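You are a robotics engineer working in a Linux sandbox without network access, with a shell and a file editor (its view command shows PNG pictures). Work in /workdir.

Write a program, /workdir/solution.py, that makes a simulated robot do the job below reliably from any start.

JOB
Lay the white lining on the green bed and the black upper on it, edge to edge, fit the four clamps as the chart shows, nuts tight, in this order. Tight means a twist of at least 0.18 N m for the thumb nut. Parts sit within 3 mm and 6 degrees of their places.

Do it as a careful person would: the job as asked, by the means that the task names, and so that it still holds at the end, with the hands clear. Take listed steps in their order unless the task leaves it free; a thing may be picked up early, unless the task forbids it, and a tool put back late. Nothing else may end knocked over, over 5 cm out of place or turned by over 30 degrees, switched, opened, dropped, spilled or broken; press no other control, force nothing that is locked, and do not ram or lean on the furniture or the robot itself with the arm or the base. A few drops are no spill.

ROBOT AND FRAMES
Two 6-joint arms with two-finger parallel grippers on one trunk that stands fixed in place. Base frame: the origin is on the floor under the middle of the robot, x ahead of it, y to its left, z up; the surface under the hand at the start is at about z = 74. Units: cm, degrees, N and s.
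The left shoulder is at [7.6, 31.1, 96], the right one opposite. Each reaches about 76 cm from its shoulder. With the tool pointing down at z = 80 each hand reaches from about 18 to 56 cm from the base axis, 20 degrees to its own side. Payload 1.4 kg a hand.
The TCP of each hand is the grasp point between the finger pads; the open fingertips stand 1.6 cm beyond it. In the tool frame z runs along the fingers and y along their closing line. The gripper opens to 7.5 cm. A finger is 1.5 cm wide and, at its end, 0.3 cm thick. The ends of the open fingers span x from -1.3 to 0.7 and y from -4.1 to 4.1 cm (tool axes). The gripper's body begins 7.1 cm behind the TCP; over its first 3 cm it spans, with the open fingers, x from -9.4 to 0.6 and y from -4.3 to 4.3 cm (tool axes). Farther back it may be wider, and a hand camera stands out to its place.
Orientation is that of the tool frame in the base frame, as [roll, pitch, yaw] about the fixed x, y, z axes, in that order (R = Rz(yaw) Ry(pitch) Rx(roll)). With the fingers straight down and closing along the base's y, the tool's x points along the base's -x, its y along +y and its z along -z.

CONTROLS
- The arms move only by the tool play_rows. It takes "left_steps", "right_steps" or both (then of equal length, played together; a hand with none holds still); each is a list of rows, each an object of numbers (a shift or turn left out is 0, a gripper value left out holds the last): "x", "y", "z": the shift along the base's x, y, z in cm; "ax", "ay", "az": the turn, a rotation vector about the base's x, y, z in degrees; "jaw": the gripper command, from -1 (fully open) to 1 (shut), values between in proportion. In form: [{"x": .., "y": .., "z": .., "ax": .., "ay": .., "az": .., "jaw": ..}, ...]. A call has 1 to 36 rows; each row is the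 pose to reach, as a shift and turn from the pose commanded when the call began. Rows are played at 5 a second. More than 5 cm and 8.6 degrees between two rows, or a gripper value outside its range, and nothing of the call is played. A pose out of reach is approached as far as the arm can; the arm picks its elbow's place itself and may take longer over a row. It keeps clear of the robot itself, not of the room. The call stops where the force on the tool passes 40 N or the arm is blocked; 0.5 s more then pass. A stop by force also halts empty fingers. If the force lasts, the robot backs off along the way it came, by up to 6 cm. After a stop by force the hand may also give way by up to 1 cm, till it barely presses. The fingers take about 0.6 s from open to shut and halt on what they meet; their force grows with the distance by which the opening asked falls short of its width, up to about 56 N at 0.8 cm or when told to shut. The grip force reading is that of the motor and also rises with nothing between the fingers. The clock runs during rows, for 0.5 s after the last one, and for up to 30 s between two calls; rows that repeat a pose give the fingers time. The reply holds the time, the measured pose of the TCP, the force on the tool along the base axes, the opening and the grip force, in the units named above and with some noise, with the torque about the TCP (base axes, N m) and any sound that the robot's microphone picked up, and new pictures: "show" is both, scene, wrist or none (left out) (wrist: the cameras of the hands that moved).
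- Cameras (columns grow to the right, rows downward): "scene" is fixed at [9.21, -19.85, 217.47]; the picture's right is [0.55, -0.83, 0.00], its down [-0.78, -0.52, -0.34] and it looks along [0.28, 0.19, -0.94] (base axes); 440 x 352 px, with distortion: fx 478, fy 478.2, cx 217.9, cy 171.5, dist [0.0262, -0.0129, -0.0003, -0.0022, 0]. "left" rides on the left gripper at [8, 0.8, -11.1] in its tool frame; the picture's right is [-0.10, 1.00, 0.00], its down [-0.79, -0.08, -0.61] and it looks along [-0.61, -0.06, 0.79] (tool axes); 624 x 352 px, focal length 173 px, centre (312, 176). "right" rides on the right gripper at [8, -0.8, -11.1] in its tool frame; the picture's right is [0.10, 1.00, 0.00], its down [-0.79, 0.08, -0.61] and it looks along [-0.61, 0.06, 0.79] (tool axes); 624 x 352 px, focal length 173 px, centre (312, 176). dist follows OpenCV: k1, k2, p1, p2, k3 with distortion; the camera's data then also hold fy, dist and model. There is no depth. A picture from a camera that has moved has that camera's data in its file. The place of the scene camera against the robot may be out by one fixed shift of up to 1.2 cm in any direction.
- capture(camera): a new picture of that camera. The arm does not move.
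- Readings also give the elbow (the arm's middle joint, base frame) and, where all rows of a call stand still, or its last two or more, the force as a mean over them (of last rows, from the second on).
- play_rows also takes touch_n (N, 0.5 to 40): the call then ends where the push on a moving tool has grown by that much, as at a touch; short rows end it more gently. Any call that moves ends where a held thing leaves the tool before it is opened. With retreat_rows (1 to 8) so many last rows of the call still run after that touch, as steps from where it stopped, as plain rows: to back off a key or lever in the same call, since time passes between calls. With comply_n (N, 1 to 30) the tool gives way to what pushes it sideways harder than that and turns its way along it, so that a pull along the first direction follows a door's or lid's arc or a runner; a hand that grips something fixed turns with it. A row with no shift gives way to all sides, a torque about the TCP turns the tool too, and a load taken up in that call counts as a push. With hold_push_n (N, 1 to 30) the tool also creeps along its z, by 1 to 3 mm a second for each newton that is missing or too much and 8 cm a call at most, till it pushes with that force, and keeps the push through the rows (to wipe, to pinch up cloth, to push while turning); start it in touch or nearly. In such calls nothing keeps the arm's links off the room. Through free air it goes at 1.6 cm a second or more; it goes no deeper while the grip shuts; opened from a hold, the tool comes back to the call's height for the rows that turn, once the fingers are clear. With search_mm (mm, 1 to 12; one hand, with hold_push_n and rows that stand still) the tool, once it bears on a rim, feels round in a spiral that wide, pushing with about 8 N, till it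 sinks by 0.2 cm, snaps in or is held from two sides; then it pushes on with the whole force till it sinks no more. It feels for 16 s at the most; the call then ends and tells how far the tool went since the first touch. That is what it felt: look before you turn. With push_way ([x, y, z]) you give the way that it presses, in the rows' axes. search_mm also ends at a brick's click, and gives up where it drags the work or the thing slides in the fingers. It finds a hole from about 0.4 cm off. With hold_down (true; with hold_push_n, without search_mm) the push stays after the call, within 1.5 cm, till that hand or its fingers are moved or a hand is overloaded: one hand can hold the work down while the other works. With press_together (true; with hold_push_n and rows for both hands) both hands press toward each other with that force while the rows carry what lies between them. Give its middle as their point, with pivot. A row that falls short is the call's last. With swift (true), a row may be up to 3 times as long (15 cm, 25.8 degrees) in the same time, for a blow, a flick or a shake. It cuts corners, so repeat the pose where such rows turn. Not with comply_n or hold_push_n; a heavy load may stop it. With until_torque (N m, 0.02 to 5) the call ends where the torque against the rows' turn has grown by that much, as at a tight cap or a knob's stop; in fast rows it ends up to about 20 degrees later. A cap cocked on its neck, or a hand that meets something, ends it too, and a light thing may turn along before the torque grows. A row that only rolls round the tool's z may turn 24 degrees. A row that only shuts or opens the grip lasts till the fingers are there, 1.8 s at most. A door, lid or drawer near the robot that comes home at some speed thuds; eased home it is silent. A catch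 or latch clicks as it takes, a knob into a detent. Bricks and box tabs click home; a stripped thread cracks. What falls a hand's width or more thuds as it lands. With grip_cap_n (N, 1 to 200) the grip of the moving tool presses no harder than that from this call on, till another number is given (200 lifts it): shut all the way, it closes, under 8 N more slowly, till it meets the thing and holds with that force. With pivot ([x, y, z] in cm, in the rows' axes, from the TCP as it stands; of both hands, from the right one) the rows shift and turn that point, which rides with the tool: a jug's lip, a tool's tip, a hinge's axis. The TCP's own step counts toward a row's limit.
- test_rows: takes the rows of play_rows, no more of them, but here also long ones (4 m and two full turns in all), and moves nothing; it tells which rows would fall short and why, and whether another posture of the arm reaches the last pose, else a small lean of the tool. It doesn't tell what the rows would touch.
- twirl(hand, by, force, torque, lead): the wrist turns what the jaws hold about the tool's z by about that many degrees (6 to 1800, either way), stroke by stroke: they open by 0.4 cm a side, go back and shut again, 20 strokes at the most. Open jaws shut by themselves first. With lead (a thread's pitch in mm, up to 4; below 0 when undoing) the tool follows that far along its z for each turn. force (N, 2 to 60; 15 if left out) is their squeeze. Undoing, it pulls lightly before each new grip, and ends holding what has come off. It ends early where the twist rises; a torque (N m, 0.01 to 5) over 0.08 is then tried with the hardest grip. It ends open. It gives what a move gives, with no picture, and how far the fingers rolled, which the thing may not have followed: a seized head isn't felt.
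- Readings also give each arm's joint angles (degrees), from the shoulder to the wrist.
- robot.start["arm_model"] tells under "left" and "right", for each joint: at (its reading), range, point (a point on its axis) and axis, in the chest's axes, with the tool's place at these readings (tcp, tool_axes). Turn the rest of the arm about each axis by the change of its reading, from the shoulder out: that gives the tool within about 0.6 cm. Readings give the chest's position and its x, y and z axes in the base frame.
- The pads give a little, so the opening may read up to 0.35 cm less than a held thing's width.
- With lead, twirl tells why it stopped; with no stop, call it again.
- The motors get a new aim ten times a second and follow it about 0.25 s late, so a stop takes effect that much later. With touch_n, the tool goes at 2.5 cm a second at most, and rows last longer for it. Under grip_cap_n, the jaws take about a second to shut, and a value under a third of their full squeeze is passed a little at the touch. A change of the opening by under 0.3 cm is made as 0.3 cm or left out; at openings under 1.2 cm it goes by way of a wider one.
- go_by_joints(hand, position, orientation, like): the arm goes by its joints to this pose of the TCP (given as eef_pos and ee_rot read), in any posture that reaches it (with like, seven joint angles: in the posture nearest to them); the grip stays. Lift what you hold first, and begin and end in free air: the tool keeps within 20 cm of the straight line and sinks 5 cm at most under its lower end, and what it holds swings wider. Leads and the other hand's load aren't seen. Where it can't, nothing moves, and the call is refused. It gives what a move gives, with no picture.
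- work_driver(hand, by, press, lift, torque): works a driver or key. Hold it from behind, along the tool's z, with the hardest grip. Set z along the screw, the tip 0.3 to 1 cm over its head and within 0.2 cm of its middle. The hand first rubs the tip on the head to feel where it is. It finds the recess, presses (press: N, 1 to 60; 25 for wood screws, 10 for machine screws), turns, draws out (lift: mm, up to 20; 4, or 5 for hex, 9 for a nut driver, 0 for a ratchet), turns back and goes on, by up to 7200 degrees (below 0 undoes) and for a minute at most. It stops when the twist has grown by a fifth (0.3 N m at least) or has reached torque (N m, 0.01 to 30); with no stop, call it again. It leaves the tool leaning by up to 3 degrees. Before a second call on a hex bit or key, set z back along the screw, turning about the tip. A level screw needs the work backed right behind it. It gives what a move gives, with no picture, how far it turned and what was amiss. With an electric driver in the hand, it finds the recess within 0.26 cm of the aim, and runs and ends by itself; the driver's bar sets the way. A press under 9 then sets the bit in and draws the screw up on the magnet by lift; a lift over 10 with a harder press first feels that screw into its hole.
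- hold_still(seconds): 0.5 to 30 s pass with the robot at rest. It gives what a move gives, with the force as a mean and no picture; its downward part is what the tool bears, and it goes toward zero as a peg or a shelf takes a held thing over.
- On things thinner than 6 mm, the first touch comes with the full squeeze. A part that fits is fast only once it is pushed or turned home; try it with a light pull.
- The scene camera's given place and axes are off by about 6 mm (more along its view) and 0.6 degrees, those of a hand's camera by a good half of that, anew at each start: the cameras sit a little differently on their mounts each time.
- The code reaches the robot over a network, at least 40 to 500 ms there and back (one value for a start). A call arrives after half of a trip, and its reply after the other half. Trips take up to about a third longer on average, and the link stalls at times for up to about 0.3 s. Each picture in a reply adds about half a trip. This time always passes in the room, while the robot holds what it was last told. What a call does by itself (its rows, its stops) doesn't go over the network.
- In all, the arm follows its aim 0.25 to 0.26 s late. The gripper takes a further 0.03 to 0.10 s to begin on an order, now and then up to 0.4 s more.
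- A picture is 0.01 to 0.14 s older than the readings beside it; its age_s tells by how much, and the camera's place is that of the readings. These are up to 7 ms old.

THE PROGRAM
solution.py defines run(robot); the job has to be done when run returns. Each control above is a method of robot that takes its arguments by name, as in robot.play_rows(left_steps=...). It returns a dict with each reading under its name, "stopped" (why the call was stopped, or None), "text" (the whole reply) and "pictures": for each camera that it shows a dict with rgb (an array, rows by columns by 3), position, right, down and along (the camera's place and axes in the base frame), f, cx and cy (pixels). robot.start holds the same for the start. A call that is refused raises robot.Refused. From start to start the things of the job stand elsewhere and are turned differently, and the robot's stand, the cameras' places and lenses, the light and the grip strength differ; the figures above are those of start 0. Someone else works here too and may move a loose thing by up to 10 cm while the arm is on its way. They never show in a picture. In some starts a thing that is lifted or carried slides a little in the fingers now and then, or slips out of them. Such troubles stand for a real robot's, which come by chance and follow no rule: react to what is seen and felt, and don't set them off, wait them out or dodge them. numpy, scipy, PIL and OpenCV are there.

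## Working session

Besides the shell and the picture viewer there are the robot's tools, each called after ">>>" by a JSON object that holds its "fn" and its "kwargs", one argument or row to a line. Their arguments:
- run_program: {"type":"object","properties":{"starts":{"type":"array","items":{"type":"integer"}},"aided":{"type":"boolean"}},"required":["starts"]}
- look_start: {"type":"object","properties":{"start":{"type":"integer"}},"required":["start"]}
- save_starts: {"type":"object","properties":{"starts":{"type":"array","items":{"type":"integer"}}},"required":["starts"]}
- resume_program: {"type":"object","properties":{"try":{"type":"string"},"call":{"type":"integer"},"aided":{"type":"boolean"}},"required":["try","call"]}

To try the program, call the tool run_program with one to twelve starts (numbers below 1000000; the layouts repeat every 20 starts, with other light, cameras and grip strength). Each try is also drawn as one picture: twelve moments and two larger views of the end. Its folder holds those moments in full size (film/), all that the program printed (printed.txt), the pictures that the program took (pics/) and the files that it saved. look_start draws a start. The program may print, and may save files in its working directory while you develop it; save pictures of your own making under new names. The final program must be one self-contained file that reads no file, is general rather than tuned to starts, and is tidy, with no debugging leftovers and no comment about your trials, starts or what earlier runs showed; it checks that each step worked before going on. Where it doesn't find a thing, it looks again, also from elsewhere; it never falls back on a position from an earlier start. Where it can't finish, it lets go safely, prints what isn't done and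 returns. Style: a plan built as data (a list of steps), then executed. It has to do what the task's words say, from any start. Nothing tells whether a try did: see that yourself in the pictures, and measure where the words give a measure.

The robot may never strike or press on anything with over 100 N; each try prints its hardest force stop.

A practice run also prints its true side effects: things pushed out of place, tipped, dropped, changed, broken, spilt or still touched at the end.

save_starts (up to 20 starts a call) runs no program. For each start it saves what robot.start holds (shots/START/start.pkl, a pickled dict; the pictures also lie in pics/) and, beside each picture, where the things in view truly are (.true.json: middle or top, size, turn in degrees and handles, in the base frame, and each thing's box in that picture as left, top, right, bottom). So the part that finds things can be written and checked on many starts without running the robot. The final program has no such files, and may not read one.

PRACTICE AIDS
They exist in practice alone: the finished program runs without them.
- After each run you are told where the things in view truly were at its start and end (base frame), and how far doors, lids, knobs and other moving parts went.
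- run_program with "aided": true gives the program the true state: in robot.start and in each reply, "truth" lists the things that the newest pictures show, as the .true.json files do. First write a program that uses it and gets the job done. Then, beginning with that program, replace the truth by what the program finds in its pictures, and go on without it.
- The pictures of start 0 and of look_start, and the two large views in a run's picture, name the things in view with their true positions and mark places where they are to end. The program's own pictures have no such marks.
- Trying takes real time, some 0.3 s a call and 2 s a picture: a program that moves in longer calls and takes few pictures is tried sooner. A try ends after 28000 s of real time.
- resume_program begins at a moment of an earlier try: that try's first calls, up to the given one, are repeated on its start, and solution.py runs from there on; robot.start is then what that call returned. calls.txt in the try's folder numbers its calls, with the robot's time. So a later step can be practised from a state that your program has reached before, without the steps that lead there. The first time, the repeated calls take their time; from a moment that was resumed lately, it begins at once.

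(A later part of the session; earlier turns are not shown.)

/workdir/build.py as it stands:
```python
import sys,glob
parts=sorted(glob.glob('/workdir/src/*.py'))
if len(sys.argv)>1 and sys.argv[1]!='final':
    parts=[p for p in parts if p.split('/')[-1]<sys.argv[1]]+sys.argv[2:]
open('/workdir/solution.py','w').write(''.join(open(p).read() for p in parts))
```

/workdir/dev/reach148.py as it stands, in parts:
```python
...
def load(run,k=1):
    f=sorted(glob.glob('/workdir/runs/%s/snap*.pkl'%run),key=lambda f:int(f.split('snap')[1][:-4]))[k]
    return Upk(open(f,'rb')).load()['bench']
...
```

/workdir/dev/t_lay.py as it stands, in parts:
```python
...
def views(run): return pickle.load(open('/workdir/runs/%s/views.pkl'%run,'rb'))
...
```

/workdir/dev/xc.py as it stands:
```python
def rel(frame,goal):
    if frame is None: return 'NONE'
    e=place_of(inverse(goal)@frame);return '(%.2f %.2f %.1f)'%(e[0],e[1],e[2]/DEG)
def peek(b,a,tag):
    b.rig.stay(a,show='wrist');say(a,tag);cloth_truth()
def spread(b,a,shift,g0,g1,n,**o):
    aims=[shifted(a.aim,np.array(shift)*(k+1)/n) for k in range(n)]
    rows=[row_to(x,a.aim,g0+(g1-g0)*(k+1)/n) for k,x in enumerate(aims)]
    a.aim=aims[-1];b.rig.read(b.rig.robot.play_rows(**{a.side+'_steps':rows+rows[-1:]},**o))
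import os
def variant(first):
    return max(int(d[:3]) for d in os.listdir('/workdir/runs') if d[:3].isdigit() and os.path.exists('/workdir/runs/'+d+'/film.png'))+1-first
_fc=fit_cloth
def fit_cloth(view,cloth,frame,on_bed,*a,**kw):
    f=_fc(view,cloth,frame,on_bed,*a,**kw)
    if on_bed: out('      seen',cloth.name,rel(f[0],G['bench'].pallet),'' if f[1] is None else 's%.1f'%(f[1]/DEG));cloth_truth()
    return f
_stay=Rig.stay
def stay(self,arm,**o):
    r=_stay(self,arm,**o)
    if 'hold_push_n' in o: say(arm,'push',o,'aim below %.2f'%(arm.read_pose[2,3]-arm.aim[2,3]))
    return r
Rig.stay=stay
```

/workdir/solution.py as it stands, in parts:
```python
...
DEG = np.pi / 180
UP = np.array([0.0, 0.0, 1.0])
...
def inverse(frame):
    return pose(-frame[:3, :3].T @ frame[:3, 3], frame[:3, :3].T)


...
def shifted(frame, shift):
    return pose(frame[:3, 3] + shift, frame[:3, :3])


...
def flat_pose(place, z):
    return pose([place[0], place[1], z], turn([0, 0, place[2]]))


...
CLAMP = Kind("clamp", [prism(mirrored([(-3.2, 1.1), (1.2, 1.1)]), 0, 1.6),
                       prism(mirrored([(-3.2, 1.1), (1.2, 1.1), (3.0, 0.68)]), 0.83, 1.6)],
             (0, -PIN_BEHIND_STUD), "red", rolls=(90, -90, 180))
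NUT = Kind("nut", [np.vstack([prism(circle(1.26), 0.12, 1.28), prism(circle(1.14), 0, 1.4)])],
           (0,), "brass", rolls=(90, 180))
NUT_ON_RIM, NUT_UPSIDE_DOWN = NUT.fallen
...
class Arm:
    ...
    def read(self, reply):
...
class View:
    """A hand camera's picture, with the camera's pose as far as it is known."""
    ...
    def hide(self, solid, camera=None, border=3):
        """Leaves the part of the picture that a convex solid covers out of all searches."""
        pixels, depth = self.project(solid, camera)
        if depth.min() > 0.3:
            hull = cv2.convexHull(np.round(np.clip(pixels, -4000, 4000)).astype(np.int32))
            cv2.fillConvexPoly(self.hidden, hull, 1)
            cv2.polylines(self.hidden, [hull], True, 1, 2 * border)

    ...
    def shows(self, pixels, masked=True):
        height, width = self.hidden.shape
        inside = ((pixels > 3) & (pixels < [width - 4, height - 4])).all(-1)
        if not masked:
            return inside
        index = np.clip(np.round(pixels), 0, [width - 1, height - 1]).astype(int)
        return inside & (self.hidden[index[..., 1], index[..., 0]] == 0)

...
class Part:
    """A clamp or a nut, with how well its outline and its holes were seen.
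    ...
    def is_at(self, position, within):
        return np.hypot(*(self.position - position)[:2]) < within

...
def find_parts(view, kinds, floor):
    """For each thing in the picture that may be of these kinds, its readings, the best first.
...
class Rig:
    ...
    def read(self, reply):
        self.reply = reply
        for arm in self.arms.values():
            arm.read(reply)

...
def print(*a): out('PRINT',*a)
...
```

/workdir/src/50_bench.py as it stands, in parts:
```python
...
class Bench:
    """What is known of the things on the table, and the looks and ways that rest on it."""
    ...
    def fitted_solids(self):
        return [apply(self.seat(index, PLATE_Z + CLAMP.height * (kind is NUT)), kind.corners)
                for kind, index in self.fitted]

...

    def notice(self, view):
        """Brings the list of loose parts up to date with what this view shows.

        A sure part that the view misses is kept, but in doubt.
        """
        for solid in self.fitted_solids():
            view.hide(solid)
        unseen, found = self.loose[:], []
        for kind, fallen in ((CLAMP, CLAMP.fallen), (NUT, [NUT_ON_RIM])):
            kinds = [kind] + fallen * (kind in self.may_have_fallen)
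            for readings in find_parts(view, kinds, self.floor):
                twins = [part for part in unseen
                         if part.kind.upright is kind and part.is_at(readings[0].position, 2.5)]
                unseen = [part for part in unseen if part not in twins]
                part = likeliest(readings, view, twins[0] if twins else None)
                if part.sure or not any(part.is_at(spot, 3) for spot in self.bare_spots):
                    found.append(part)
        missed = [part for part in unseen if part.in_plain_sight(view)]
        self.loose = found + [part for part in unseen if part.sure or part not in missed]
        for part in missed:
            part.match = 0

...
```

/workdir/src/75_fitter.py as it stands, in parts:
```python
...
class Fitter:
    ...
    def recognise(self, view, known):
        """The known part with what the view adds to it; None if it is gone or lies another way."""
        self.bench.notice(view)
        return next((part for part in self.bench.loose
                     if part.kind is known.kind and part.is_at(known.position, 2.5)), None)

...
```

```bash
cd /workdir; cat src/30_vision*; cat src/40_motion*
```

```text
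# ---------------------------------------------------------------- pictures

def hand_solids(gap):
    """Convex point sets in the tool frame that make up the hand as its camera sees it."""
    finger = np.vstack([FINGER, [(-5.5, 0, -5.3), (0.7, 0, -5.3), (0.7, 2.6, -6.6)]])
    finger = finger + [0, gap / 2, 0]
    body = [(x, y, z) for x in (-9, 0.9) for y in (-5.0, 5.0) for z in (-5.9, -12)]
    return [finger, finger * [1, -1, 1], np.array(body)]


class View:
    """A hand camera's picture, with the camera's pose as far as it is known."""

    def __init__(self, picture, camera, covariance, mount, gap):
        self.rgb = picture["rgb"].astype(np.float32)
        self.focal = picture["f"]
        self.centre = np.array([picture["cx"], picture["cy"]], float)
        self.camera, self.covariance, self.mount, self.gap = camera, covariance, mount, gap
        red, green, blue = cv2.split(self.rgb)
        dark, warm = -(red + green + blue) / 3, (red + green) / 2 - blue
        greenness = green - (red + blue) / 2
        self.channels = {
            "green": greenness,
            "dark": dark,
            "black": dark - 3 * greenness,
            "warm": warm,
            "steel": cv2.GaussianBlur(warm, (0, 0), 0.7),
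            "red": red - (green + blue) / 2,
            "brass": np.minimum(red, green) - blue,
            "pale": red,
        }
        self.hidden = np.zeros(red.shape, np.uint8)
        for solid in hand_solids(gap):
            self.hide(solid, mount)

    @property
    def tool(self):
        return self.camera @ inverse(self.mount)

    def hide(self, solid, camera=None, border=3):
        """Leaves the part of the picture that a convex solid covers out of all searches."""
        pixels, depth = self.project(solid, camera)
        if depth.min() > 0.3:
            hull = cv2.convexHull(np.round(np.clip(pixels, -4000, 4000)).astype(np.int32))
            cv2.fillConvexPoly(self.hidden, hull, 1)
            cv2.polylines(self.hidden, [hull], True, 1, 2 * border)

    def project(self, points, camera=None):
        local = apply(inverse(self.camera if camera is None else camera), points)
        depth = local[..., 2:]
        return local[..., :2] / np.maximum(depth, 0.05) * self.focal + self.centre, depth[..., 0]

    def on_plane(self, pixels, z):
        """Where the rays through these pixels meet a level plane; nan where they don't."""
        flat = (np.asarray(pixels, float) - self.centre) / self.focal
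        rays = np.concatenate([flat, np.ones(flat.shape[:-1] + (1,))], -1) @ self.camera[:3, :3].T
        reach = (z - self.camera[2, 3]) / np.where(rays[..., 2:] < -0.05, rays[..., 2:], np.nan)
        return self.camera[:3, 3] + rays * reach

    def shows(self, pixels, masked=True):
        height, width = self.hidden.shape
        inside = ((pixels > 3) & (pixels < [width - 4, height - 4])).all(-1)
        if not masked:
            return inside
        index = np.clip(np.round(pixels), 0, [width - 1, height - 1]).astype(int)
        return inside & (self.hidden[index[..., 1], index[..., 0]] == 0)

    @staticmethod
    def sample(image, pixels):
        if not pixels.size:
            return np.zeros(pixels.shape[:-1] + image.shape[2:])
        grid = np.ascontiguousarray(pixels, np.float32).reshape(len(pixels), -1, 2)
        values = cv2.remap(image, grid, None, cv2.INTER_LINEAR, borderMode=cv2.BORDER_REPLICATE)
        return values.reshape(pixels.shape[:-1] + image.shape[2:])

    def edges(self, channel, pixels, normals, reach):
        """Along each outward normal, where the channel falls most steeply, and how steeply."""
        runs = np.arange(-reach - 2, reach + 2.01, 0.5)
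        across = np.column_stack([-normals[:, 1], normals[:, 0]])
        profile = sum(self.sample(self.channels[channel], (pixels + k * across)[:, None]
                                  + runs[None, :, None] * normals[:, None]) for k in (-1, 0, 1))
        fall = ndimage.gaussian_filter1d(profile / 3, 1.6, axis=1, order=1) * -2
        best = fall[:, 4:-4].argmax(1) + 4
        before, peak, after = (fall[np.arange(len(best)), best + k] for k in (-1, 0, 1))
        fine = 0.5 * (before - after) / np.minimum(before - 2 * peak + after, -1e-6)
        offsets = runs[best] + 0.5 * np.clip(fine, -1, 1)
        return offsets, np.where((peak >= before) & (peak >= after), peak, 0)

    def tint(self, channel):
        """A colour channel as a share of the brightness, so that shadows count for little."""
        if channel == "dark":
            return -np.log(12 - self.channels["dark"]) / 2
        return self.channels[channel] / (12 - self.channels["dark"])


LEAST_FALL = {"green": 3.0, "dark": 7.0, "warm": 2.5, "steel": 1.2, "red": 2.5, "brass": 1.5,
              "pale": 7.0, "black": 7.0}
EDGE_NOISE = 0.6


class Body:
    """A rigid thing whose outline is sought in a picture.

    Its outline is a function of the eye's position in the body's frame that gives points and
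    tangents, running counterclockwise round the thing as the eye sees it. The spread says how
    far its pose may be off, by a step in world axes; without one it is fixed.
    """

    def __init__(self, frame, outline, channel, spread=None, masked=True, check=None):
        self.frame = self.expected = frame
        self.outline, self.channel, self.masked, self.check = outline, channel, masked, check
        self.spread = None if spread is None else np.maximum(spread, 1e-5)
        self.in_view = self.matched = self.closeness = 0

    def measure(self, view, reach):
        """Finds the outline's edges near where they are expected."""
        self.points, tangents = self.outline(apply(inverse(self.frame), view.camera[:3, 3]))
        world = apply(self.frame, self.points)
        pixels, depth = view.project(world)
        ahead = view.project(apply(self.frame, self.points + 0.02 * tangents))[0] - pixels
        self.normals = unit(np.column_stack([-ahead[:, 1], ahead[:, 0]]))
        self.visible = (depth > 3) & view.shows(pixels, self.masked)
        pixels = np.where(self.visible[:, None], pixels, 0)
        offsets, fall = view.edges(self.channel, pixels, self.normals, reach)
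        self.found = pixels + offsets[:, None] * self.normals
        self.good = (self.visible & (fall > LEAST_FALL[self.channel])
                     & view.shows(self.found, self.masked))
        if self.check:
            self.good &= self.check(view, self.found, self.normals)

    def linearise(self, view):
        """Each edge's miss in pixels, with its slopes by the camera's step and by the body's."""
        world = apply(self.frame, self.points[self.good])
        pixels, depth = view.project(world)
        normals = self.normals[self.good]
        misses = ((self.found[self.good] - pixels) * normals).sum(1)
        inward = -((pixels - view.centre) * normals).sum(1)
        slopes = np.column_stack([normals * view.focal, inward]) / depth[:, None]
        slopes = slopes @ view.camera[:3, :3].T
        by_camera = -np.hstack([slopes, cross(world - view.camera[:3, 3], slopes)])
        by_body = np.hstack([slopes, cross(world - self.frame[:3, 3], slopes)])
        self.in_view, self.matched = self.visible.sum(), (np.abs(misses) < 1.0).sum()
        self.closeness = (1 / (1 + misses ** 2)).sum()
        return misses, by_camera, by_body

    @property
    def match(self):
        return self.matched / max(self.in_view, 1)


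def fit(view, bodies, reaches, move_camera=True):
    """Moves the camera and the loose bodies till their outlines lie on the picture's edges.

    Returns what the picture alone says of the camera: a pose and its information matrix.
    """
    loose = [body for body in bodies if body.spread is not None]
    size = 6 + 6 * len(loose)
    expected = view.camera
    prior = np.linalg.inv(view.covariance) if move_camera else 1e10 * np.eye(6)
    for reach in reaches:
        for body in bodies:
            body.measure(view, reach)
        for _ in range(3):
            normal, pull = np.zeros((size, size)), np.zeros(size)
            for body in bodies:
                misses, by_camera, by_body = body.linearise(view)
                slopes = np.zeros((len(misses), size))
                slopes[:, :6] = by_camera
                if body in loose:
                    own = slice(6 + 6 * loose.index(body), 12 + 6 * loose.index(body))
                    slopes[:, own] = by_body
                    normal[own, own] += np.diag(body.spread ** -2.0)
                    pull[own] += difference(body.expected, body.frame) / body.spread ** 2
                scale = max(0.5, reach / 4)
                weights = 1 / (1 + (misses / scale) ** 2) / max(EDGE_NOISE, scale) ** 2
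                normal += slopes.T @ (slopes * weights[:, None])
                pull += slopes.T @ (misses * weights)
            seen = (normal.copy(), pull.copy(), view.camera)
            normal[:6, :6] += prior
            pull[:6] += prior @ difference(expected, view.camera)
            step = np.linalg.solve(normal, pull)
            view.camera = nudged(view.camera, step[:6])
            for k, body in enumerate(loose):
                body.frame = nudged(body.frame, step[6 + 6 * k:12 + 6 * k])
    if move_camera:
        view.covariance = np.linalg.inv(normal)[:6, :6]
    normal, pull, camera = seen
    share = normal[:6, 6:] @ np.linalg.inv(normal[6:, 6:])
    information = normal[:6, :6] - share @ normal[6:, :6]
    damping = np.diag([1.0] * 3 + [400.0] * 3)
    step = np.linalg.solve(information + damping, pull[:6] - share @ pull[6:])
    return nudged(camera, step), information


def flat_outline(polygon, spacing, wall=0.0, where=None):
    """The top of a flat thing, or the part of it where a test holds.

    On its near side it shows its wall, which is that high; with None that side is left out.
    """
    points, tangents = (at_height(part, 0) for part in along_edges(polygon, spacing, 0.6))
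    if where:
        points, tangents = points[where(points)], tangents[where(points)]

    def outline(eye):
        far = cross(points - eye, tangents)[:, 2] > 0
        if wall is None:
            return points[far], tangents[far]
        return points - np.outer(~far, wall * UP), tangents
    return outline


def finger_outline(gap):
    points, tangents = [], []
    for first, count in ((0, 16), (1, 4), (3, 8), (4, 12)):
        side = FINGER[first + 1] - FINGER[first]
        points += [FINGER[first] + side * k for k in np.linspace(0.15, 0.88, count)]
        tangents += [-unit(side)] * count
    points = np.array(points) + [0, gap / 2, 0]
    mirror = np.array([1, -1, 1])
    both = np.vstack([points, points * mirror]), np.vstack([tangents, tangents * -mirror])
    return lambda eye: both


BED_OUTLINE = flat_outline(BED, 0.6)
PLATE_OUTLINE = flat_outline(PLATE, 1.2, wall=None)


def green_beside(way):
    """A test that keeps the edges with a broad green inside (way -1) or outside (way 1)."""
    def check(view, pixels, normals):
        beside = pixels[:, None] + way * np.array([[1.5], [3.0]]) * normals[:, None]
        return (view.sample(view.tint("green"), beside) > 0.17).all(1)
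    return check


def flat_spread(shift, yaw):
    return np.array([shift, shift, 0.01, 0, 0, yaw])


def find_flat(view, image, polygon, z, middle, reach, least=1.0):
    """Where, within reach of the middle, a flat shape stands out best as bright in the image.

    The image is laid out on the plane, and the shape's inside is compared with a band round it.
    Gives the place, or None if nothing stands out by the least score.
    """
    cell, half = 0.5, 32
    runs = np.arange(-int(reach / cell) - half, int(reach / cell) + half + 1) * cell
    grid = np.stack(np.meshgrid(middle[0] + runs, middle[1] + runs), -1)
    pixels, depth = view.project(np.dstack([grid, np.full(grid.shape[:2], z)]))
    seen = (view.shows(pixels) & (depth > 3)).astype(np.float32)
    values = view.sample(image, pixels)
    layers = cv2.merge([seen, seen * values, seen * values ** 2])
    best = (least, None)
    for yaw in np.arange(0, 360, 10) * DEG:
        corners = polygon @ turn([0, 0, yaw])[:2, :2].T / cell + half
        shape = cv2.fillPoly(np.zeros((2 * half + 1,) * 2, np.float32),
                             [np.round(corners * 16).astype(np.int32)], 1, shift=4)
        share, means, variance = 1, [], 0.02 ** 2
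        for area in (shape - cv2.erode(shape, np.ones((9, 9))),
                     cv2.dilate(shape, np.ones((7, 7))) - shape):
            sums = cv2.filter2D(layers, -1, area / area.sum())[half:-half, half:-half]
            count = np.maximum(sums[..., 0], 1e-3)
            means.append(sums[..., 1] / count)
            variance = variance + np.maximum(sums[..., 2] / count - means[-1] ** 2, 0)
            share = np.minimum(share, count)
        score = (means[0] - means[1]) / np.sqrt(variance) * np.clip(2.5 * share - 0.5, 0, 1)
        if score.max() > best[0]:
            where = np.unravel_index(score.argmax(), score.shape)
            best = (score.max(), np.r_[grid[half:-half, half:-half][where], yaw])
    return best[1]


# ---------------------------------------------------------------- motion

MOST_ROWS = 36
WRIST, LEVEL_WRIST = [3, 4, 5], [0, 3, 5]


class Trouble(Exception):
    """A step can't be carried out."""


def jaw_for(gap):
    return float(np.clip(1 - 2 * gap / FULL_GAP, -1, 1))


def row_to(aim, start, gap):
    step = difference(aim, start) / np.r_[1, 1, 1, DEG, DEG, DEG]
    row = dict(zip(("x", "y", "z", "ax", "ay", "az"), map(float, step)))
    return row if gap is None else dict(row, jaw=jaw_for(gap))


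def between(first, last, stride, swing=7 * DEG):
    """Poses on the straight way from first (left out) to last."""
    step = difference(last, first)
    count = int(np.ceil(max(np.linalg.norm(step[:3]) / stride,
                            np.linalg.norm(step[3:]) / swing, 1)))
    return [nudged(first, step * (k + 1) / count) for k in range(count)]


class Rig:
    """Both arms, moved in true poses."""

    def __init__(self, robot):
        self.robot = robot
        self.arms = {side: Arm(robot.start, side) for side in SIDES}
        self.reply = robot.start

    def read(self, reply):
        self.reply = reply
        for arm in self.arms.values():
            arm.read(reply)

    def play(self, tracks, gap=None, hold=0, show="none", **options):
        """Plays for each arm a list of aims, as its motors read them. True if all were reached."""
        length = max(len(aims) for aims in tracks.values()) + hold
        tracks = {arm: aims + aims[-1:] * (length - len(aims)) for arm, aims in tracks.items()}
        for first in range(0, length, MOST_ROWS):
            for arm, aims in tracks.items():
                options[arm.side + "_steps"] = [
                    row_to(aim, arm.aim, gap) for aim in aims[first:first + MOST_ROWS]]
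                arm.aim = aims[:first + MOST_ROWS][-1]
            last = first + MOST_ROWS >= length
            reply = self.robot.play_rows(show=show if last else "none", **options)
            self.read(reply)
            short = re.search(r"out of reach.*?row (\d+)", reply["text"])
            if short or reply["stopped"]:
                for arm, aims in tracks.items():
                    arm.lose_aim(reply, None if reply["stopped"]
                                 else aims[first + int(short[1]) - 1])
                return False
            if "hold_push_n" in options:
                for arm in tracks:
                    arm.follow_push(options["hold_push_n"])
        return True

    def route(self, arm, goals, stride, swift=False):
        """Aims that lead through the goals on straight lines, each ahead by its joints' lag.

        The tool leans where the way is too far off. Also gives how far each joint runs after its
        last reversal.
        """
        joints, lag, last = arm.joints, arm.lag, arm.tool
        aims, runs = [arm.aim], np.zeros(6)
        for goal in goals:
            for tool in between(last, goal, stride, (22 if swift else 7) * DEG):
                ahead, reached = arm.solve(tool, joints)
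                if not reached:
                    ahead, reached = arm.solve(arm.eased(tool), joints)
                if not reached or arm.margin(ahead) < DEG:
                    raise Trouble("the %s arm can't reach %s" % (arm.side, tool[:3, 3].round()))
                step = ahead - joints
                runs = np.where(runs * step > 0, runs + step, step)
                wanted = np.sign(step) * arm.friction(ahead)
                stuck = (np.abs(runs) < 0.6 * DEG) & (lag * wanted > wanted ** 2)
                share = np.clip(np.abs(runs) / (0.12 * DEG), 0, 1) * ~stuck
                lag = lag + share * (wanted - lag)
                joints = ahead
                aim = arm.chain(joints + lag)[0]
                aims += between(aims[-1], aim, 4.9, (25 if swift else 8.4) * DEG)
            last = goal
        return aims[1:], runs

    def go_both(self, goals, stride=3.5, pressing=False, hold=1, **options):
        routes = {arm: self.route(arm, poses, stride, options.get("swift", False))
                  for arm, poses in goals.items()}
        arrived = self.play({arm: aims for arm, (aims, _) in routes.items()}, hold=hold, **options)
        if arrived and not pressing:
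            for arm, (_, runs) in routes.items():
                arm.infer_aim(runs)
        return arrived

    def go(self, arm, *goals, **options):
        return self.go_both({arm: goals}, **options)

    def trim(self, arm, goal, held=np.eye(4), joints=WRIST, within=0.07, tries=5, **options):
        """Sets a frame on the hand over its goal with three light joints; the rest stay stuck."""
        for attempt in range(tries + 1):
            tool, points, axes = arm.true_chain(arm.joints, arm.play)
            frame = tool @ held
            miss = difference(goal, frame)[[0, 1, 5]]
            if np.hypot(*miss[:2]) < within and abs(miss[2]) < within / 9:
                return True
            if attempt == tries:
                return False
            slopes = np.hstack([cross(axes, frame[:3, 3] - points), axes])[:, [0, 1, 5]]
            step = np.zeros(6)
            step[joints] = np.linalg.solve(slopes[joints].T, miss)
            step *= np.linalg.norm(slopes * [1, 1, 9], axis=1) * np.abs(step) > 0.6 * within
            way = np.sign(step)
            slack = np.maximum(arm.friction(arm.joints) - way * arm.lag, 0)
            aim = arm.chain(arm.joints + arm.lag + step + way * slack)[0]
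            self.play({arm: between(arm.aim, aim, 0.6)}, **options)

    def tap(self, arm, goal, held):
        """Lifts a frame on the hand a little and sets it down on its goal, as finely as can be.

        The shoulder alone lifts and lowers it, so its way is known. Meanwhile the wrist's joints
        run up to their angles, always from the same side, so their friction is always the same.
        """
        tool, points, axes = arm.true_chain(arm.joints, arm.play)
        frame = tool @ held
        slopes = np.hstack([cross(axes, frame[:3, 3] - points), axes])[:, [0, 1, 2, 5]]
        joints, friction = arm.joints.copy(), arm.friction(arm.joints)
        joints[[1] + WRIST] += np.linalg.solve(slopes[[1] + WRIST].T,
                                               difference(goal, frame)[[0, 1, 2, 5]])
        lever = -slopes[1, 2]
        up = -friction[1] - 0.4 * DEG - 0.4 / lever
        down = friction[1] + max(0.5 / lever, 0.75 * DEG)
        joints[WRIST] += friction[WRIST]
        aims = [np.r_[arm.joints[0], joints[1] + up, arm.joints[2:]]]
        for shoulder, wrist in ((up, -2.4), (up, -2.4), (up, -1.2), (up, 0), (0, 0),
                                (down / 2, 0), (down, 0)):
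            aims.append(joints + np.r_[0, shoulder, 0, [wrist * DEG] * 3])
        self.play({arm: [arm.chain(aim)[0] for aim in aims]}, swift=True)

    def press(self, arm, goal, force, stride=0.6, **options):
        """Lowers the hand onto something at the goal, and makes its joints push straight down."""
        aims = self.route(arm, [shifted(goal, -0.25 * UP)], stride)[0]
        joints = arm.solve(aims[-1], arm.joints, arm.chain)[0]
        tool, points, axes = arm.chain(joints)
        levers = cross(axes, (tool @ FINGERTIPS)[:3, 3] - points) @ UP
        aims += between(tool, arm.chain(joints - force * levers / JOINT_STIFFNESS)[0], stride)
        return self.play({arm: aims}, hold=1, **options)

    def stay(self, arm, **options):
        return self.play({arm: [arm.aim]}, **options)

    def relax(self, arm, gap=None):
        """Takes back the push of a hand that leans on something; then its fingers may open."""
        self.play({arm: between(arm.aim, arm.read_pose, 0.7)})
        if gap is not None:
            self.stay(arm, hold=1, gap=gap)

    def open_slowly(self, arm, gap, rows):
        steps = [{"jaw": jaw_for(part)} for part in np.linspace(arm.gap, gap, rows + 1)[1:]]
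        self.read(self.robot.play_rows(**{arm.side + "_steps": steps}))

    def view(self, arm):
        picture = self.reply["pictures"].get(arm.side)
        if picture is None:
            picture = self.robot.capture(camera=arm.side)["pictures"][arm.side]
        return View(picture, *arm.expected_camera(), arm.true_mount, arm.gap)

    def see_fingers(self, arm, view):
        """Learns from the fingers in this view where the camera sits on the hand."""
        world = view.camera, view.covariance
        view.camera, view.covariance = arm.true_mount, arm.covariance[MOUNT, MOUNT]
        fingers = Body(np.eye(4), finger_outline(arm.gap), "dark", masked=False)
        reaches = (3, 2.5) if arm.finger_sightings else (12, 8, 4, 2.5)
        mount, information = fit(view, [fingers], reaches)
        view.camera, view.covariance = world
        if fingers.match > 0.7:
            floor = np.diag([0.04 ** 2] * 3 + [(0.3 * DEG) ** 2] * 3)
            weight = information @ np.linalg.inv(np.eye(6) + floor @ information)
            arm.finger_sightings.append((mount, weight))
            arm.calibrate()
```

```bash
cd /workdir; cat dev/x36.py; cat dev/x20.py; cat dev/xk.py; cat dev/xp.py
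```

```text
WALL=900
wrap(Fitter,'recognise',lambda s,r,v,k:out(stamp(),'recognise',None if r is None else ('match %.2f holes %.2f'%(r.match,r.holes),r.kind.roll,r.position,'radius %.1f'%s.arm.radius(r.position)),'known',k.position,k.kind.roll))
def experiment(b,st):
    for name,action,*a in PLAN[:4]+PLAN[6:11]:
        action(b,*a);out('DONE',stamp(),name)
def experiment(b,st):
    for number,(name,action,*arguments) in enumerate(PLAN):
        if number<=st.get('step',-1): continue
        if name==os.environ.get('X',STOP): break
        action(b,*arguments);out('DONE',stamp(),name)
        if 'lay' in name: cloth_truth()
        if number>2: snap(step=number)
STOP=''
def cstate(name):
    ts=truths(name)
    if not ts: return 'unseen'
    t=ts[0];c=np.array(t['own_corners']);d=c[:,:2]-G['P'][:2]-OWN
    if abs(t['centre'][1]-G['P'][1])>15: return 'off'
    return 'c%.1f,%.1f %s top%.1f'%(*(np.array(t['centre'][:2])-G['P'][:2]-[1,0]),' '.join('%.1f,%.1f'%tuple(v) for v in d),t['top_z']-75.3)
def K(*a): out('K',*a)
wrap(Layer,'pinch',lambda s,r,f,p,*a:K('%s-pinch%s x%.1f p%d g%.2f %s'%(s.cloth.name[0],s.arm.side[0],s.pinch_x,p,s.arm.gap,'' if r else 'FAIL')))
_fc2=fit_cloth
def fit_cloth(view,cloth,guesses,on_bed,from_x=-6):
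    r=_fc2(view,cloth,guesses,on_bed,from_x);G['fit']=r;return r
_dd=Layer.draw_down
def dd(s,goal):
    G['aim']=_dd(s,goal);G['fit']=(None,None);return G['aim']
Layer.draw_down=dd
def _to(s,r,goal,*a):
    f,sp=G['fit'];tag='B' if goal[2,3]>PLATE_Z else 'T'
    K(tag+('none' if f is None else '%s t%.0f s%.1f%s'%(rel(f,goal),place_of(inverse(G['aim'])@f)[2]/DEG,sp/DEG,'' if r is not None else '!')))
wrap(Layer,'try_out',_to)
wrap(Layer,'put_down',lambda s,r,*a,**k:K('LAID' if r else 'OFFBED'))
wrap(Layer,'put_back',lambda s,r,*a,**k:K('BACK'))
wrap(Layer,'smooth',lambda s,r,*a,**k:K('SMOOTH'))
wrap(Layer,'slide',lambda s,r,*a,**k:K('SLIDE'))
wrap(Layer,'inspect',lambda s,r,*a,**k:K('I%s b%.2f [%s]'%(rel(r[0],s.goal),r[1],cstate(s.cloth.name))))
wrap(Layer,'run',lambda s,r,*a,**k:K('@%s L[%s] U[%s]\nK \\n'%(stamp(),cstate('lining'),cstate('upper'))))
def gname(g):
    t=g.tool;return 'y%.0fp%.0f%s'%(yaw_of(t)/DEG,np.arcsin(t[:2,2]@[np.cos(yaw_of(t)),np.sin(yaw_of(t))])/DEG,'' if np.allclose(g.tool,g.before) else 's%.0f'%(wrapped(yaw_of(g.before)-yaw_of(t))/DEG))
def pal(p): return apply(inverse(G['bench'].pallet),p)
def part_truth(kind,frame,tag):
    t=true_part(kind,frame[:3,3])
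    if t is None: out('      ',tag,'no truth');return
    f=true_frame(t);e=difference(frame,f)
    out('      ',tag,'est-true',e[:3],'yaw %.1f'%(e[5]/DEG) if kind is CLAMP else '','true at',pal(f[:3,3]),'tilt',t.get('tilt'))
def wrap(cls,name,after,before=None):
    f=getattr(cls,name)
    def g(self,*a,**kw):
        if before: before(self,*a,**kw)
        r=f(self,*a,**kw);after(self,r,*a,**kw);return r
    setattr(cls,name,g)
def _move(self,m):
    if self.kind.roll and not any(p.kind is self.kind for p in self.bench.loose): return
    out(stamp(),'PLAN',self.kind.name,self.index,'known',[(p.kind.name[0]+(str(p.kind.roll) if p.kind.roll else ''),*pal(p.position)[:2].round(),'S' if p.sure else '?') for p in self.bench.loose].__repr__().replace('np.float64','').replace('(','').replace('.0)','').replace("'",'').replace(',',''))
    if m: out('    MOVE',m.arm.side[0],gname(m.grasp)+('TIP' if m.grasp.tips else ''),pal(m.frame[:3,3])[:2],'->','seat' if m.rest is None else pal(m.rest[:3,3])[:2],'cost %.1f'%m.cost)
wrap(Planner,'best_move',_move)
wrap(Fitter,'find_again',lambda s,r,m:out(stamp(),'NOT AS PLANNED') if r is None else part_truth(s.kind,r,'found'))
def _held(s,r,view):
    out(stamp(),'HELD',None if r is None else brief(difference(s.grasp.tool@r,np.eye(4))),'gap',s.arm.gap,'z %.2f'%(s.arm.tool@(inverse(s.grasp.tool) if r is None else r))[2,3])
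    if r is not None: part_truth(s.kind,s.arm.tool@r,'held')
    G['views'].append(dict(n=G['robot'].n,held=True,kind=s.kind.name,grasp=s.grasp.tool,side=s.arm.side,pic=dict(rgb=view.rgb.astype(np.uint8),f=view.focal,cx=view.centre[0],cy=view.centre[1]),cov=view.covariance,cam=view.camera,mount=view.mount,gap=s.arm.gap,truth=G['robot'].truth,P=G['P'],pallet=s.bench.pallet))
wrap(Fitter,'see_held',_held)
def where(s,tag):
    e=difference(s.arm.tool@s.held,s.bench.seat(s.index,PLATE_Z))
    out(stamp(),tag,e[:3],'yaw %.1f'%(e[5]/DEG) if s.kind is CLAMP else 'yaw %.0f'%(place_of(s.arm.tool@s.held)[2]/DEG),'F',s.arm.force,'Mz',s.arm.moment[2],'gap',s.arm.gap,s.arm.grip)
wrap(Fitter,'take',lambda s,r,m:out(stamp(),'TAKE',r,s.arm.gap))
wrap(Fitter,'offer',lambda s,r,*a:out(stamp(),'SLID') if r is None else where(s,'offer goal %s'%difference(r,s.bench.seat(s.index,0))[:2]))
wrap(Fitter,'lower',lambda s,r,*a:where(s,'lower %s'%r))
wrap(Fitter,'tap',lambda s,r,top,spot:out(stamp(),'tap',spot,'landed',r,'z %.2f'%(s.height-STUD_TOP_Z)))
wrap(Fitter,'twist',lambda s,r,ax,a,*b,**k:where(s,'twist %.0f'%(a/DEG)))
wrap(NutFitter,'mount',lambda s,r,*a:where(s,'STARTED %s'%r))
wrap(NutFitter,'swing',lambda s,r,*a,**k:where(s,'swing %s'%r) if a[1]<3 or not r else None)
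def _done(s,r):
    out(stamp(),'FITTED',s.kind.name,s.index);part_truth(s.kind,s.bench.seat(s.index,PLATE_Z+1.6*(s.kind is NUT)),'seat');cloth_truth()
wrap(Fitter,'run',_done)
wrap(Layer,'slide',lambda s,r,*a:out(stamp(),'SLID cloth'))
wrap(Layer,'smooth',lambda s,r,*a:out(stamp(),'SMOOTHED'))
wrap(Layer,'put_down',lambda s,r,*a,**k:out(stamp(),'LET GO'))
def print(*a): out('PRINT',*a)
wrap(Fitter,'rake',lambda s,r,p:out(stamp(),'RAKE',r,(inverse(s.bench.pallet)@p.frame)[:2,3],'true',[(t['centre'],t['yaw']) for t in truths('clamp') if t['centre'][0]>58]))
wrap(Planner,'raking',lambda s,r,arm,p,*a:out(stamp(),'raking',None if r is None else ('lean %.0f roll %.0f beyond %.1f'%(np.arccos(-r[0][2,2])/DEG,r[2]/DEG,arm.radius(apply(r[0],[.3,0,1.6]))-arm.radius(p.position)))))
```

```bash
cd /workdir; python3 - <<'EOF'
import re
p='src/50_bench.py'; s=open(p).read()
s=s.replace('''    def notice(self, view):
        """Brings the list of loose parts up to date with what this view shows.

        A sure part that the view misses is kept, but in doubt.
        """
        for solid in self.fitted_solids():
            view.hide(solid)
        unseen, found = self.loose[:], []
        for kind, fallen in ((CLAMP, CLAMP.fallen), (NUT, [NUT_ON_RIM])):
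            kinds = [kind] + fallen * (kind in self.may_have_fallen)
            for readings in find_parts(view, kinds, self.floor):
''','''    def find_loose(self, view, kind):
        """The readings of the loose clamps or nuts in a view, in each way that they may lie."""
        for solid in self.fitted_solids():
            view.hide(solid)
        fallen = CLAMP.fallen if kind is CLAMP else [NUT_ON_RIM]
        return find_parts(view, [kind] + fallen * (kind in self.may_have_fallen), self.floor)

    def gauge_height(self, view, known):
        """Far from the pallet a camera's height is in doubt; a near part's size settles it."""
        camera = view.camera

        def merit(rise):
            view.camera = shifted(camera, rise * UP)
            return max((part.match for part, *_ in self.find_loose(view, known.kind.upright)
                        if part.is_at(known.position, 2.5)), default=0) - abs(rise) / 4
        if view.covariance[2, 2] > 0.07 ** 2 and merit(0) < 0.8:
            view.camera = shifted(camera, max((0, 0.2, -0.2, 0.4, -0.4), key=merit) * UP)

    def notice(self, view):
        """Brings the list of loose parts up to date with what this view shows.

        A sure part that the view misses is kept, but in doubt.
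        """
        unseen, found = self.loose[:], []
        for kind in (CLAMP, NUT):
            for readings in self.find_loose(view, kind):
''')
open(p,'w').write(s)
p='src/75_fitter.py'; s=open(p).read()
s=s.replace('''        self.bench.notice(view)
        return next((part for part in self.bench.loose
''','''        self.bench.gauge_height(view, known)
        self.bench.notice(view)
        return next((part for part in self.bench.loose
''')
open(p,'w').write(s)
EOF
python3 build.py; cat > /tmp/fz3.py <<'EOF'
import sys,pickle,glob,time;sys.path.insert(0,'/workdir')
from solution import *
from builtins import print
class R: arms={}
rows=[]
for d in sorted(glob.glob('/workdir/runs/07[4-7]*/views.pkl'))+sorted(glob.glob('/workdir/runs/08[56]*/views.pkl')):
    for v in pickle.load(open(d,'rb')):
        if v.get('held') or v['cam'][2,3]>95 or v['pallet'] is None: continue
        tool=v['cam']@inverse(v['mount']);sh=np.array([6.2,31*(1 if v['side']=='left' else -1)])
        r=np.linalg.norm(tool[:2,3]-sh)
        if tool[2,3]>84: continue
        for t in v['truth']:
            kind=CLAMP if 'finger clamp' in t['name'] else NUT if 'thumb nut' in t['name'] else None
            if kind is None or abs(t['centre'][2]-74.75)>0.11: continue
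            tf=v['pallet']@inverse(flat_pose(v['P'],0))@flat_pose([*t['centre'][:2],t['yaw']*DEG+np.pi],74)
            if np.linalg.norm(tf[:2,3]-tool[:2,3])>(3 if v['gap']>4.3 else 8) or (v['gap']<4.3 and v['gap']>0.5): continue
            view=View(v['pic'],v['cam'],v['cov'],v['mount'],v['gap'])
            b=Bench(R);b.pallet=v['pallet']
            known=Part(kind,tf)
            f=lambda:max((p.match for p,*_ in b.find_loose(view,kind) if p.is_at(tf[:3,3],2.5)),default=0)
            m0=f();t0=time.process_time();b.gauge_height(view,known);dt=time.process_time()-t0
            rows.append((d.split('/')[-2],v['n'],kind.name,r,np.sqrt(v['cov'][2,2]),m0,f(),view.camera[2,3]-v['cam'][2,3],dt))
print(len(rows))
R=np.array([r[3:] for r in rows])
for lo in range(30,70,5):
    m=(R[:,0]>=lo)&(R[:,0]<lo+5)
    if m.any(): print(lo,m.sum(),'sd %.2f..%.2f m0 min %.2f m1 min %.2f'%(R[m,1].min(),R[m,1].max(),R[m,2].min(),R[m,3].min()))
for r in rows:
    if r[5]<0.8: print(r[:3],'r %.0f sd %.2f m0 %.2f m1 %.2f rise %.1f t %.1f'%r[3:])
EOF
time python3 /tmp/fz3.py
```

```text
174
30 26 sd 0.05..0.12 m0 min 0.91 m1 min 0.91
35 9 sd 0.06..0.10 m0 min 0.88 m1 min 0.88
40 10 sd 0.07..0.14 m0 min 0.91 m1 min 0.91
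45 24 sd 0.07..0.16 m0 min 0.78 m1 min 0.84
50 23 sd 0.08..0.16 m0 min 0.78 m1 min 0.81
55 36 sd 0.09..0.17 m0 min 0.00 m1 min 0.00
60 20 sd 0.10..0.19 m0 min 0.60 m1 min 0.79
65 8 sd 0.11..0.17 m0 min 0.00 m1 min 0.74
('074_start122', 218, 'clamp') r 60 sd 0.10 m0 0.74 m1 0.96 rise 0.4 t 0.5
('074_start122', 277, 'clamp') r 57 sd 0.12 m0 0.00 m1 0.00 rise 0.0 t 0.0
('074_start122', 428, 'nut') r 53 sd 0.12 m0 0.78 m1 0.94 rise -0.4 t 0.1
('074_start123', 275, 'clamp') r 65 sd 0.11 m0 0.79 m1 0.79 rise 0.0 t 0.3
('074_start123', 330, 'clamp') r 65 sd 0.14 m0 0.75 m1 0.97 rise 0.2 t 0.2
('074_start123', 335, 'clamp') r 59 sd 0.12 m0 0.00 m1 0.97 rise 0.2 t 0.6
('074_start129', 192, 'clamp') r 57 sd 0.11 m0 0.67 m1 1.00 rise 0.4 t 0.7
('074_start129', 213, 'clamp') r 67 sd 0.17 m0 0.74 m1 0.74 rise 0.0 t 0.2
('074_start132', 398, 'nut') r 48 sd 0.12 m0 0.78 m1 0.91 rise -0.2 t 0.1
('074_start133', 240, 'clamp') r 62 sd 0.13 m0 0.60 m1 0.97 rise 0.2 t 0.2
('074_start137', 440, 'nut') r 58 sd 0.15 m0 0.00 m1 0.00 rise 0.0 t 0.1
('085_start203', 19, 'clamp') r 64 sd 0.19 m0 0.80 m1 0.99 rise 0.2 t 0.2
('085_start203', 24, 'clamp') r 57 sd 0.15 m0 0.59 m1 1.00 rise 0.2 t 0.6
('085_start203', 33, 'clamp') r 58 sd 0.14 m0 0.58 m1 1.00 rise 0.2 t 0.8
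('086_start203', 87, 'clamp') r 66 sd 0.13 m0 0.70 m1 0.92 rise 0.2 t 0.2
('086_start203', 92, 'clamp') r 60 sd 0.12 m0 0.00 m1 0.97 rise 0.2 t 0.2
('086_start222', 67, 'clamp') r 60 sd 0.14 m0 0.68 m1 0.79 rise 0.2 t 0.4
('086_start222', 100, 'clamp') r 59 sd 0.15 m0 0.70 m1 0.90 rise 0.2 t 0.2
('086_start222', 103, 'clamp') r 57 sd 0.12 m0 0.00 m1 0.00 rise 0.0 t 0.2
('086_start223', 95, 'clamp') r 59 sd 0.14 m0 0.00 m1 1.00 rise 0.2 t 0.2
('086_start63', 62, 'clamp') r 56 sd 0.16 m0 0.64 m1 1.00 rise 0.2 t 0.5
('086_start63', 88, 'clamp') r 66 sd 0.17 m0 0.00 m1 0.96 rise 0.2 t 0.2
('086_start63', 94, 'clamp') r 66 sd 0.16 m0 0.61 m1 0.96 rise 0.2 t 0.2
('086_start63', 101, 'clamp') r 65 sd 0.15 m0 0.69 m1 0.97 rise 0.2 t 0.2
('086_start63', 108, 'clamp') r 66 sd 0.14 m0 0.00 m1 0.96 rise 0.2 t 0.2
real	0m36.013s
user	0m32.668s
sys	0m1.179s
```

```bash
cd /workdir; python3 build.py 99 dev/harness.py dev/xc.py dev/xp.py dev/xk.py dev/x20.py; python3 -c "import solution"; grep -n "'  ! '\|  ! " dev/harness.py | head
```

```text
(no output)
```

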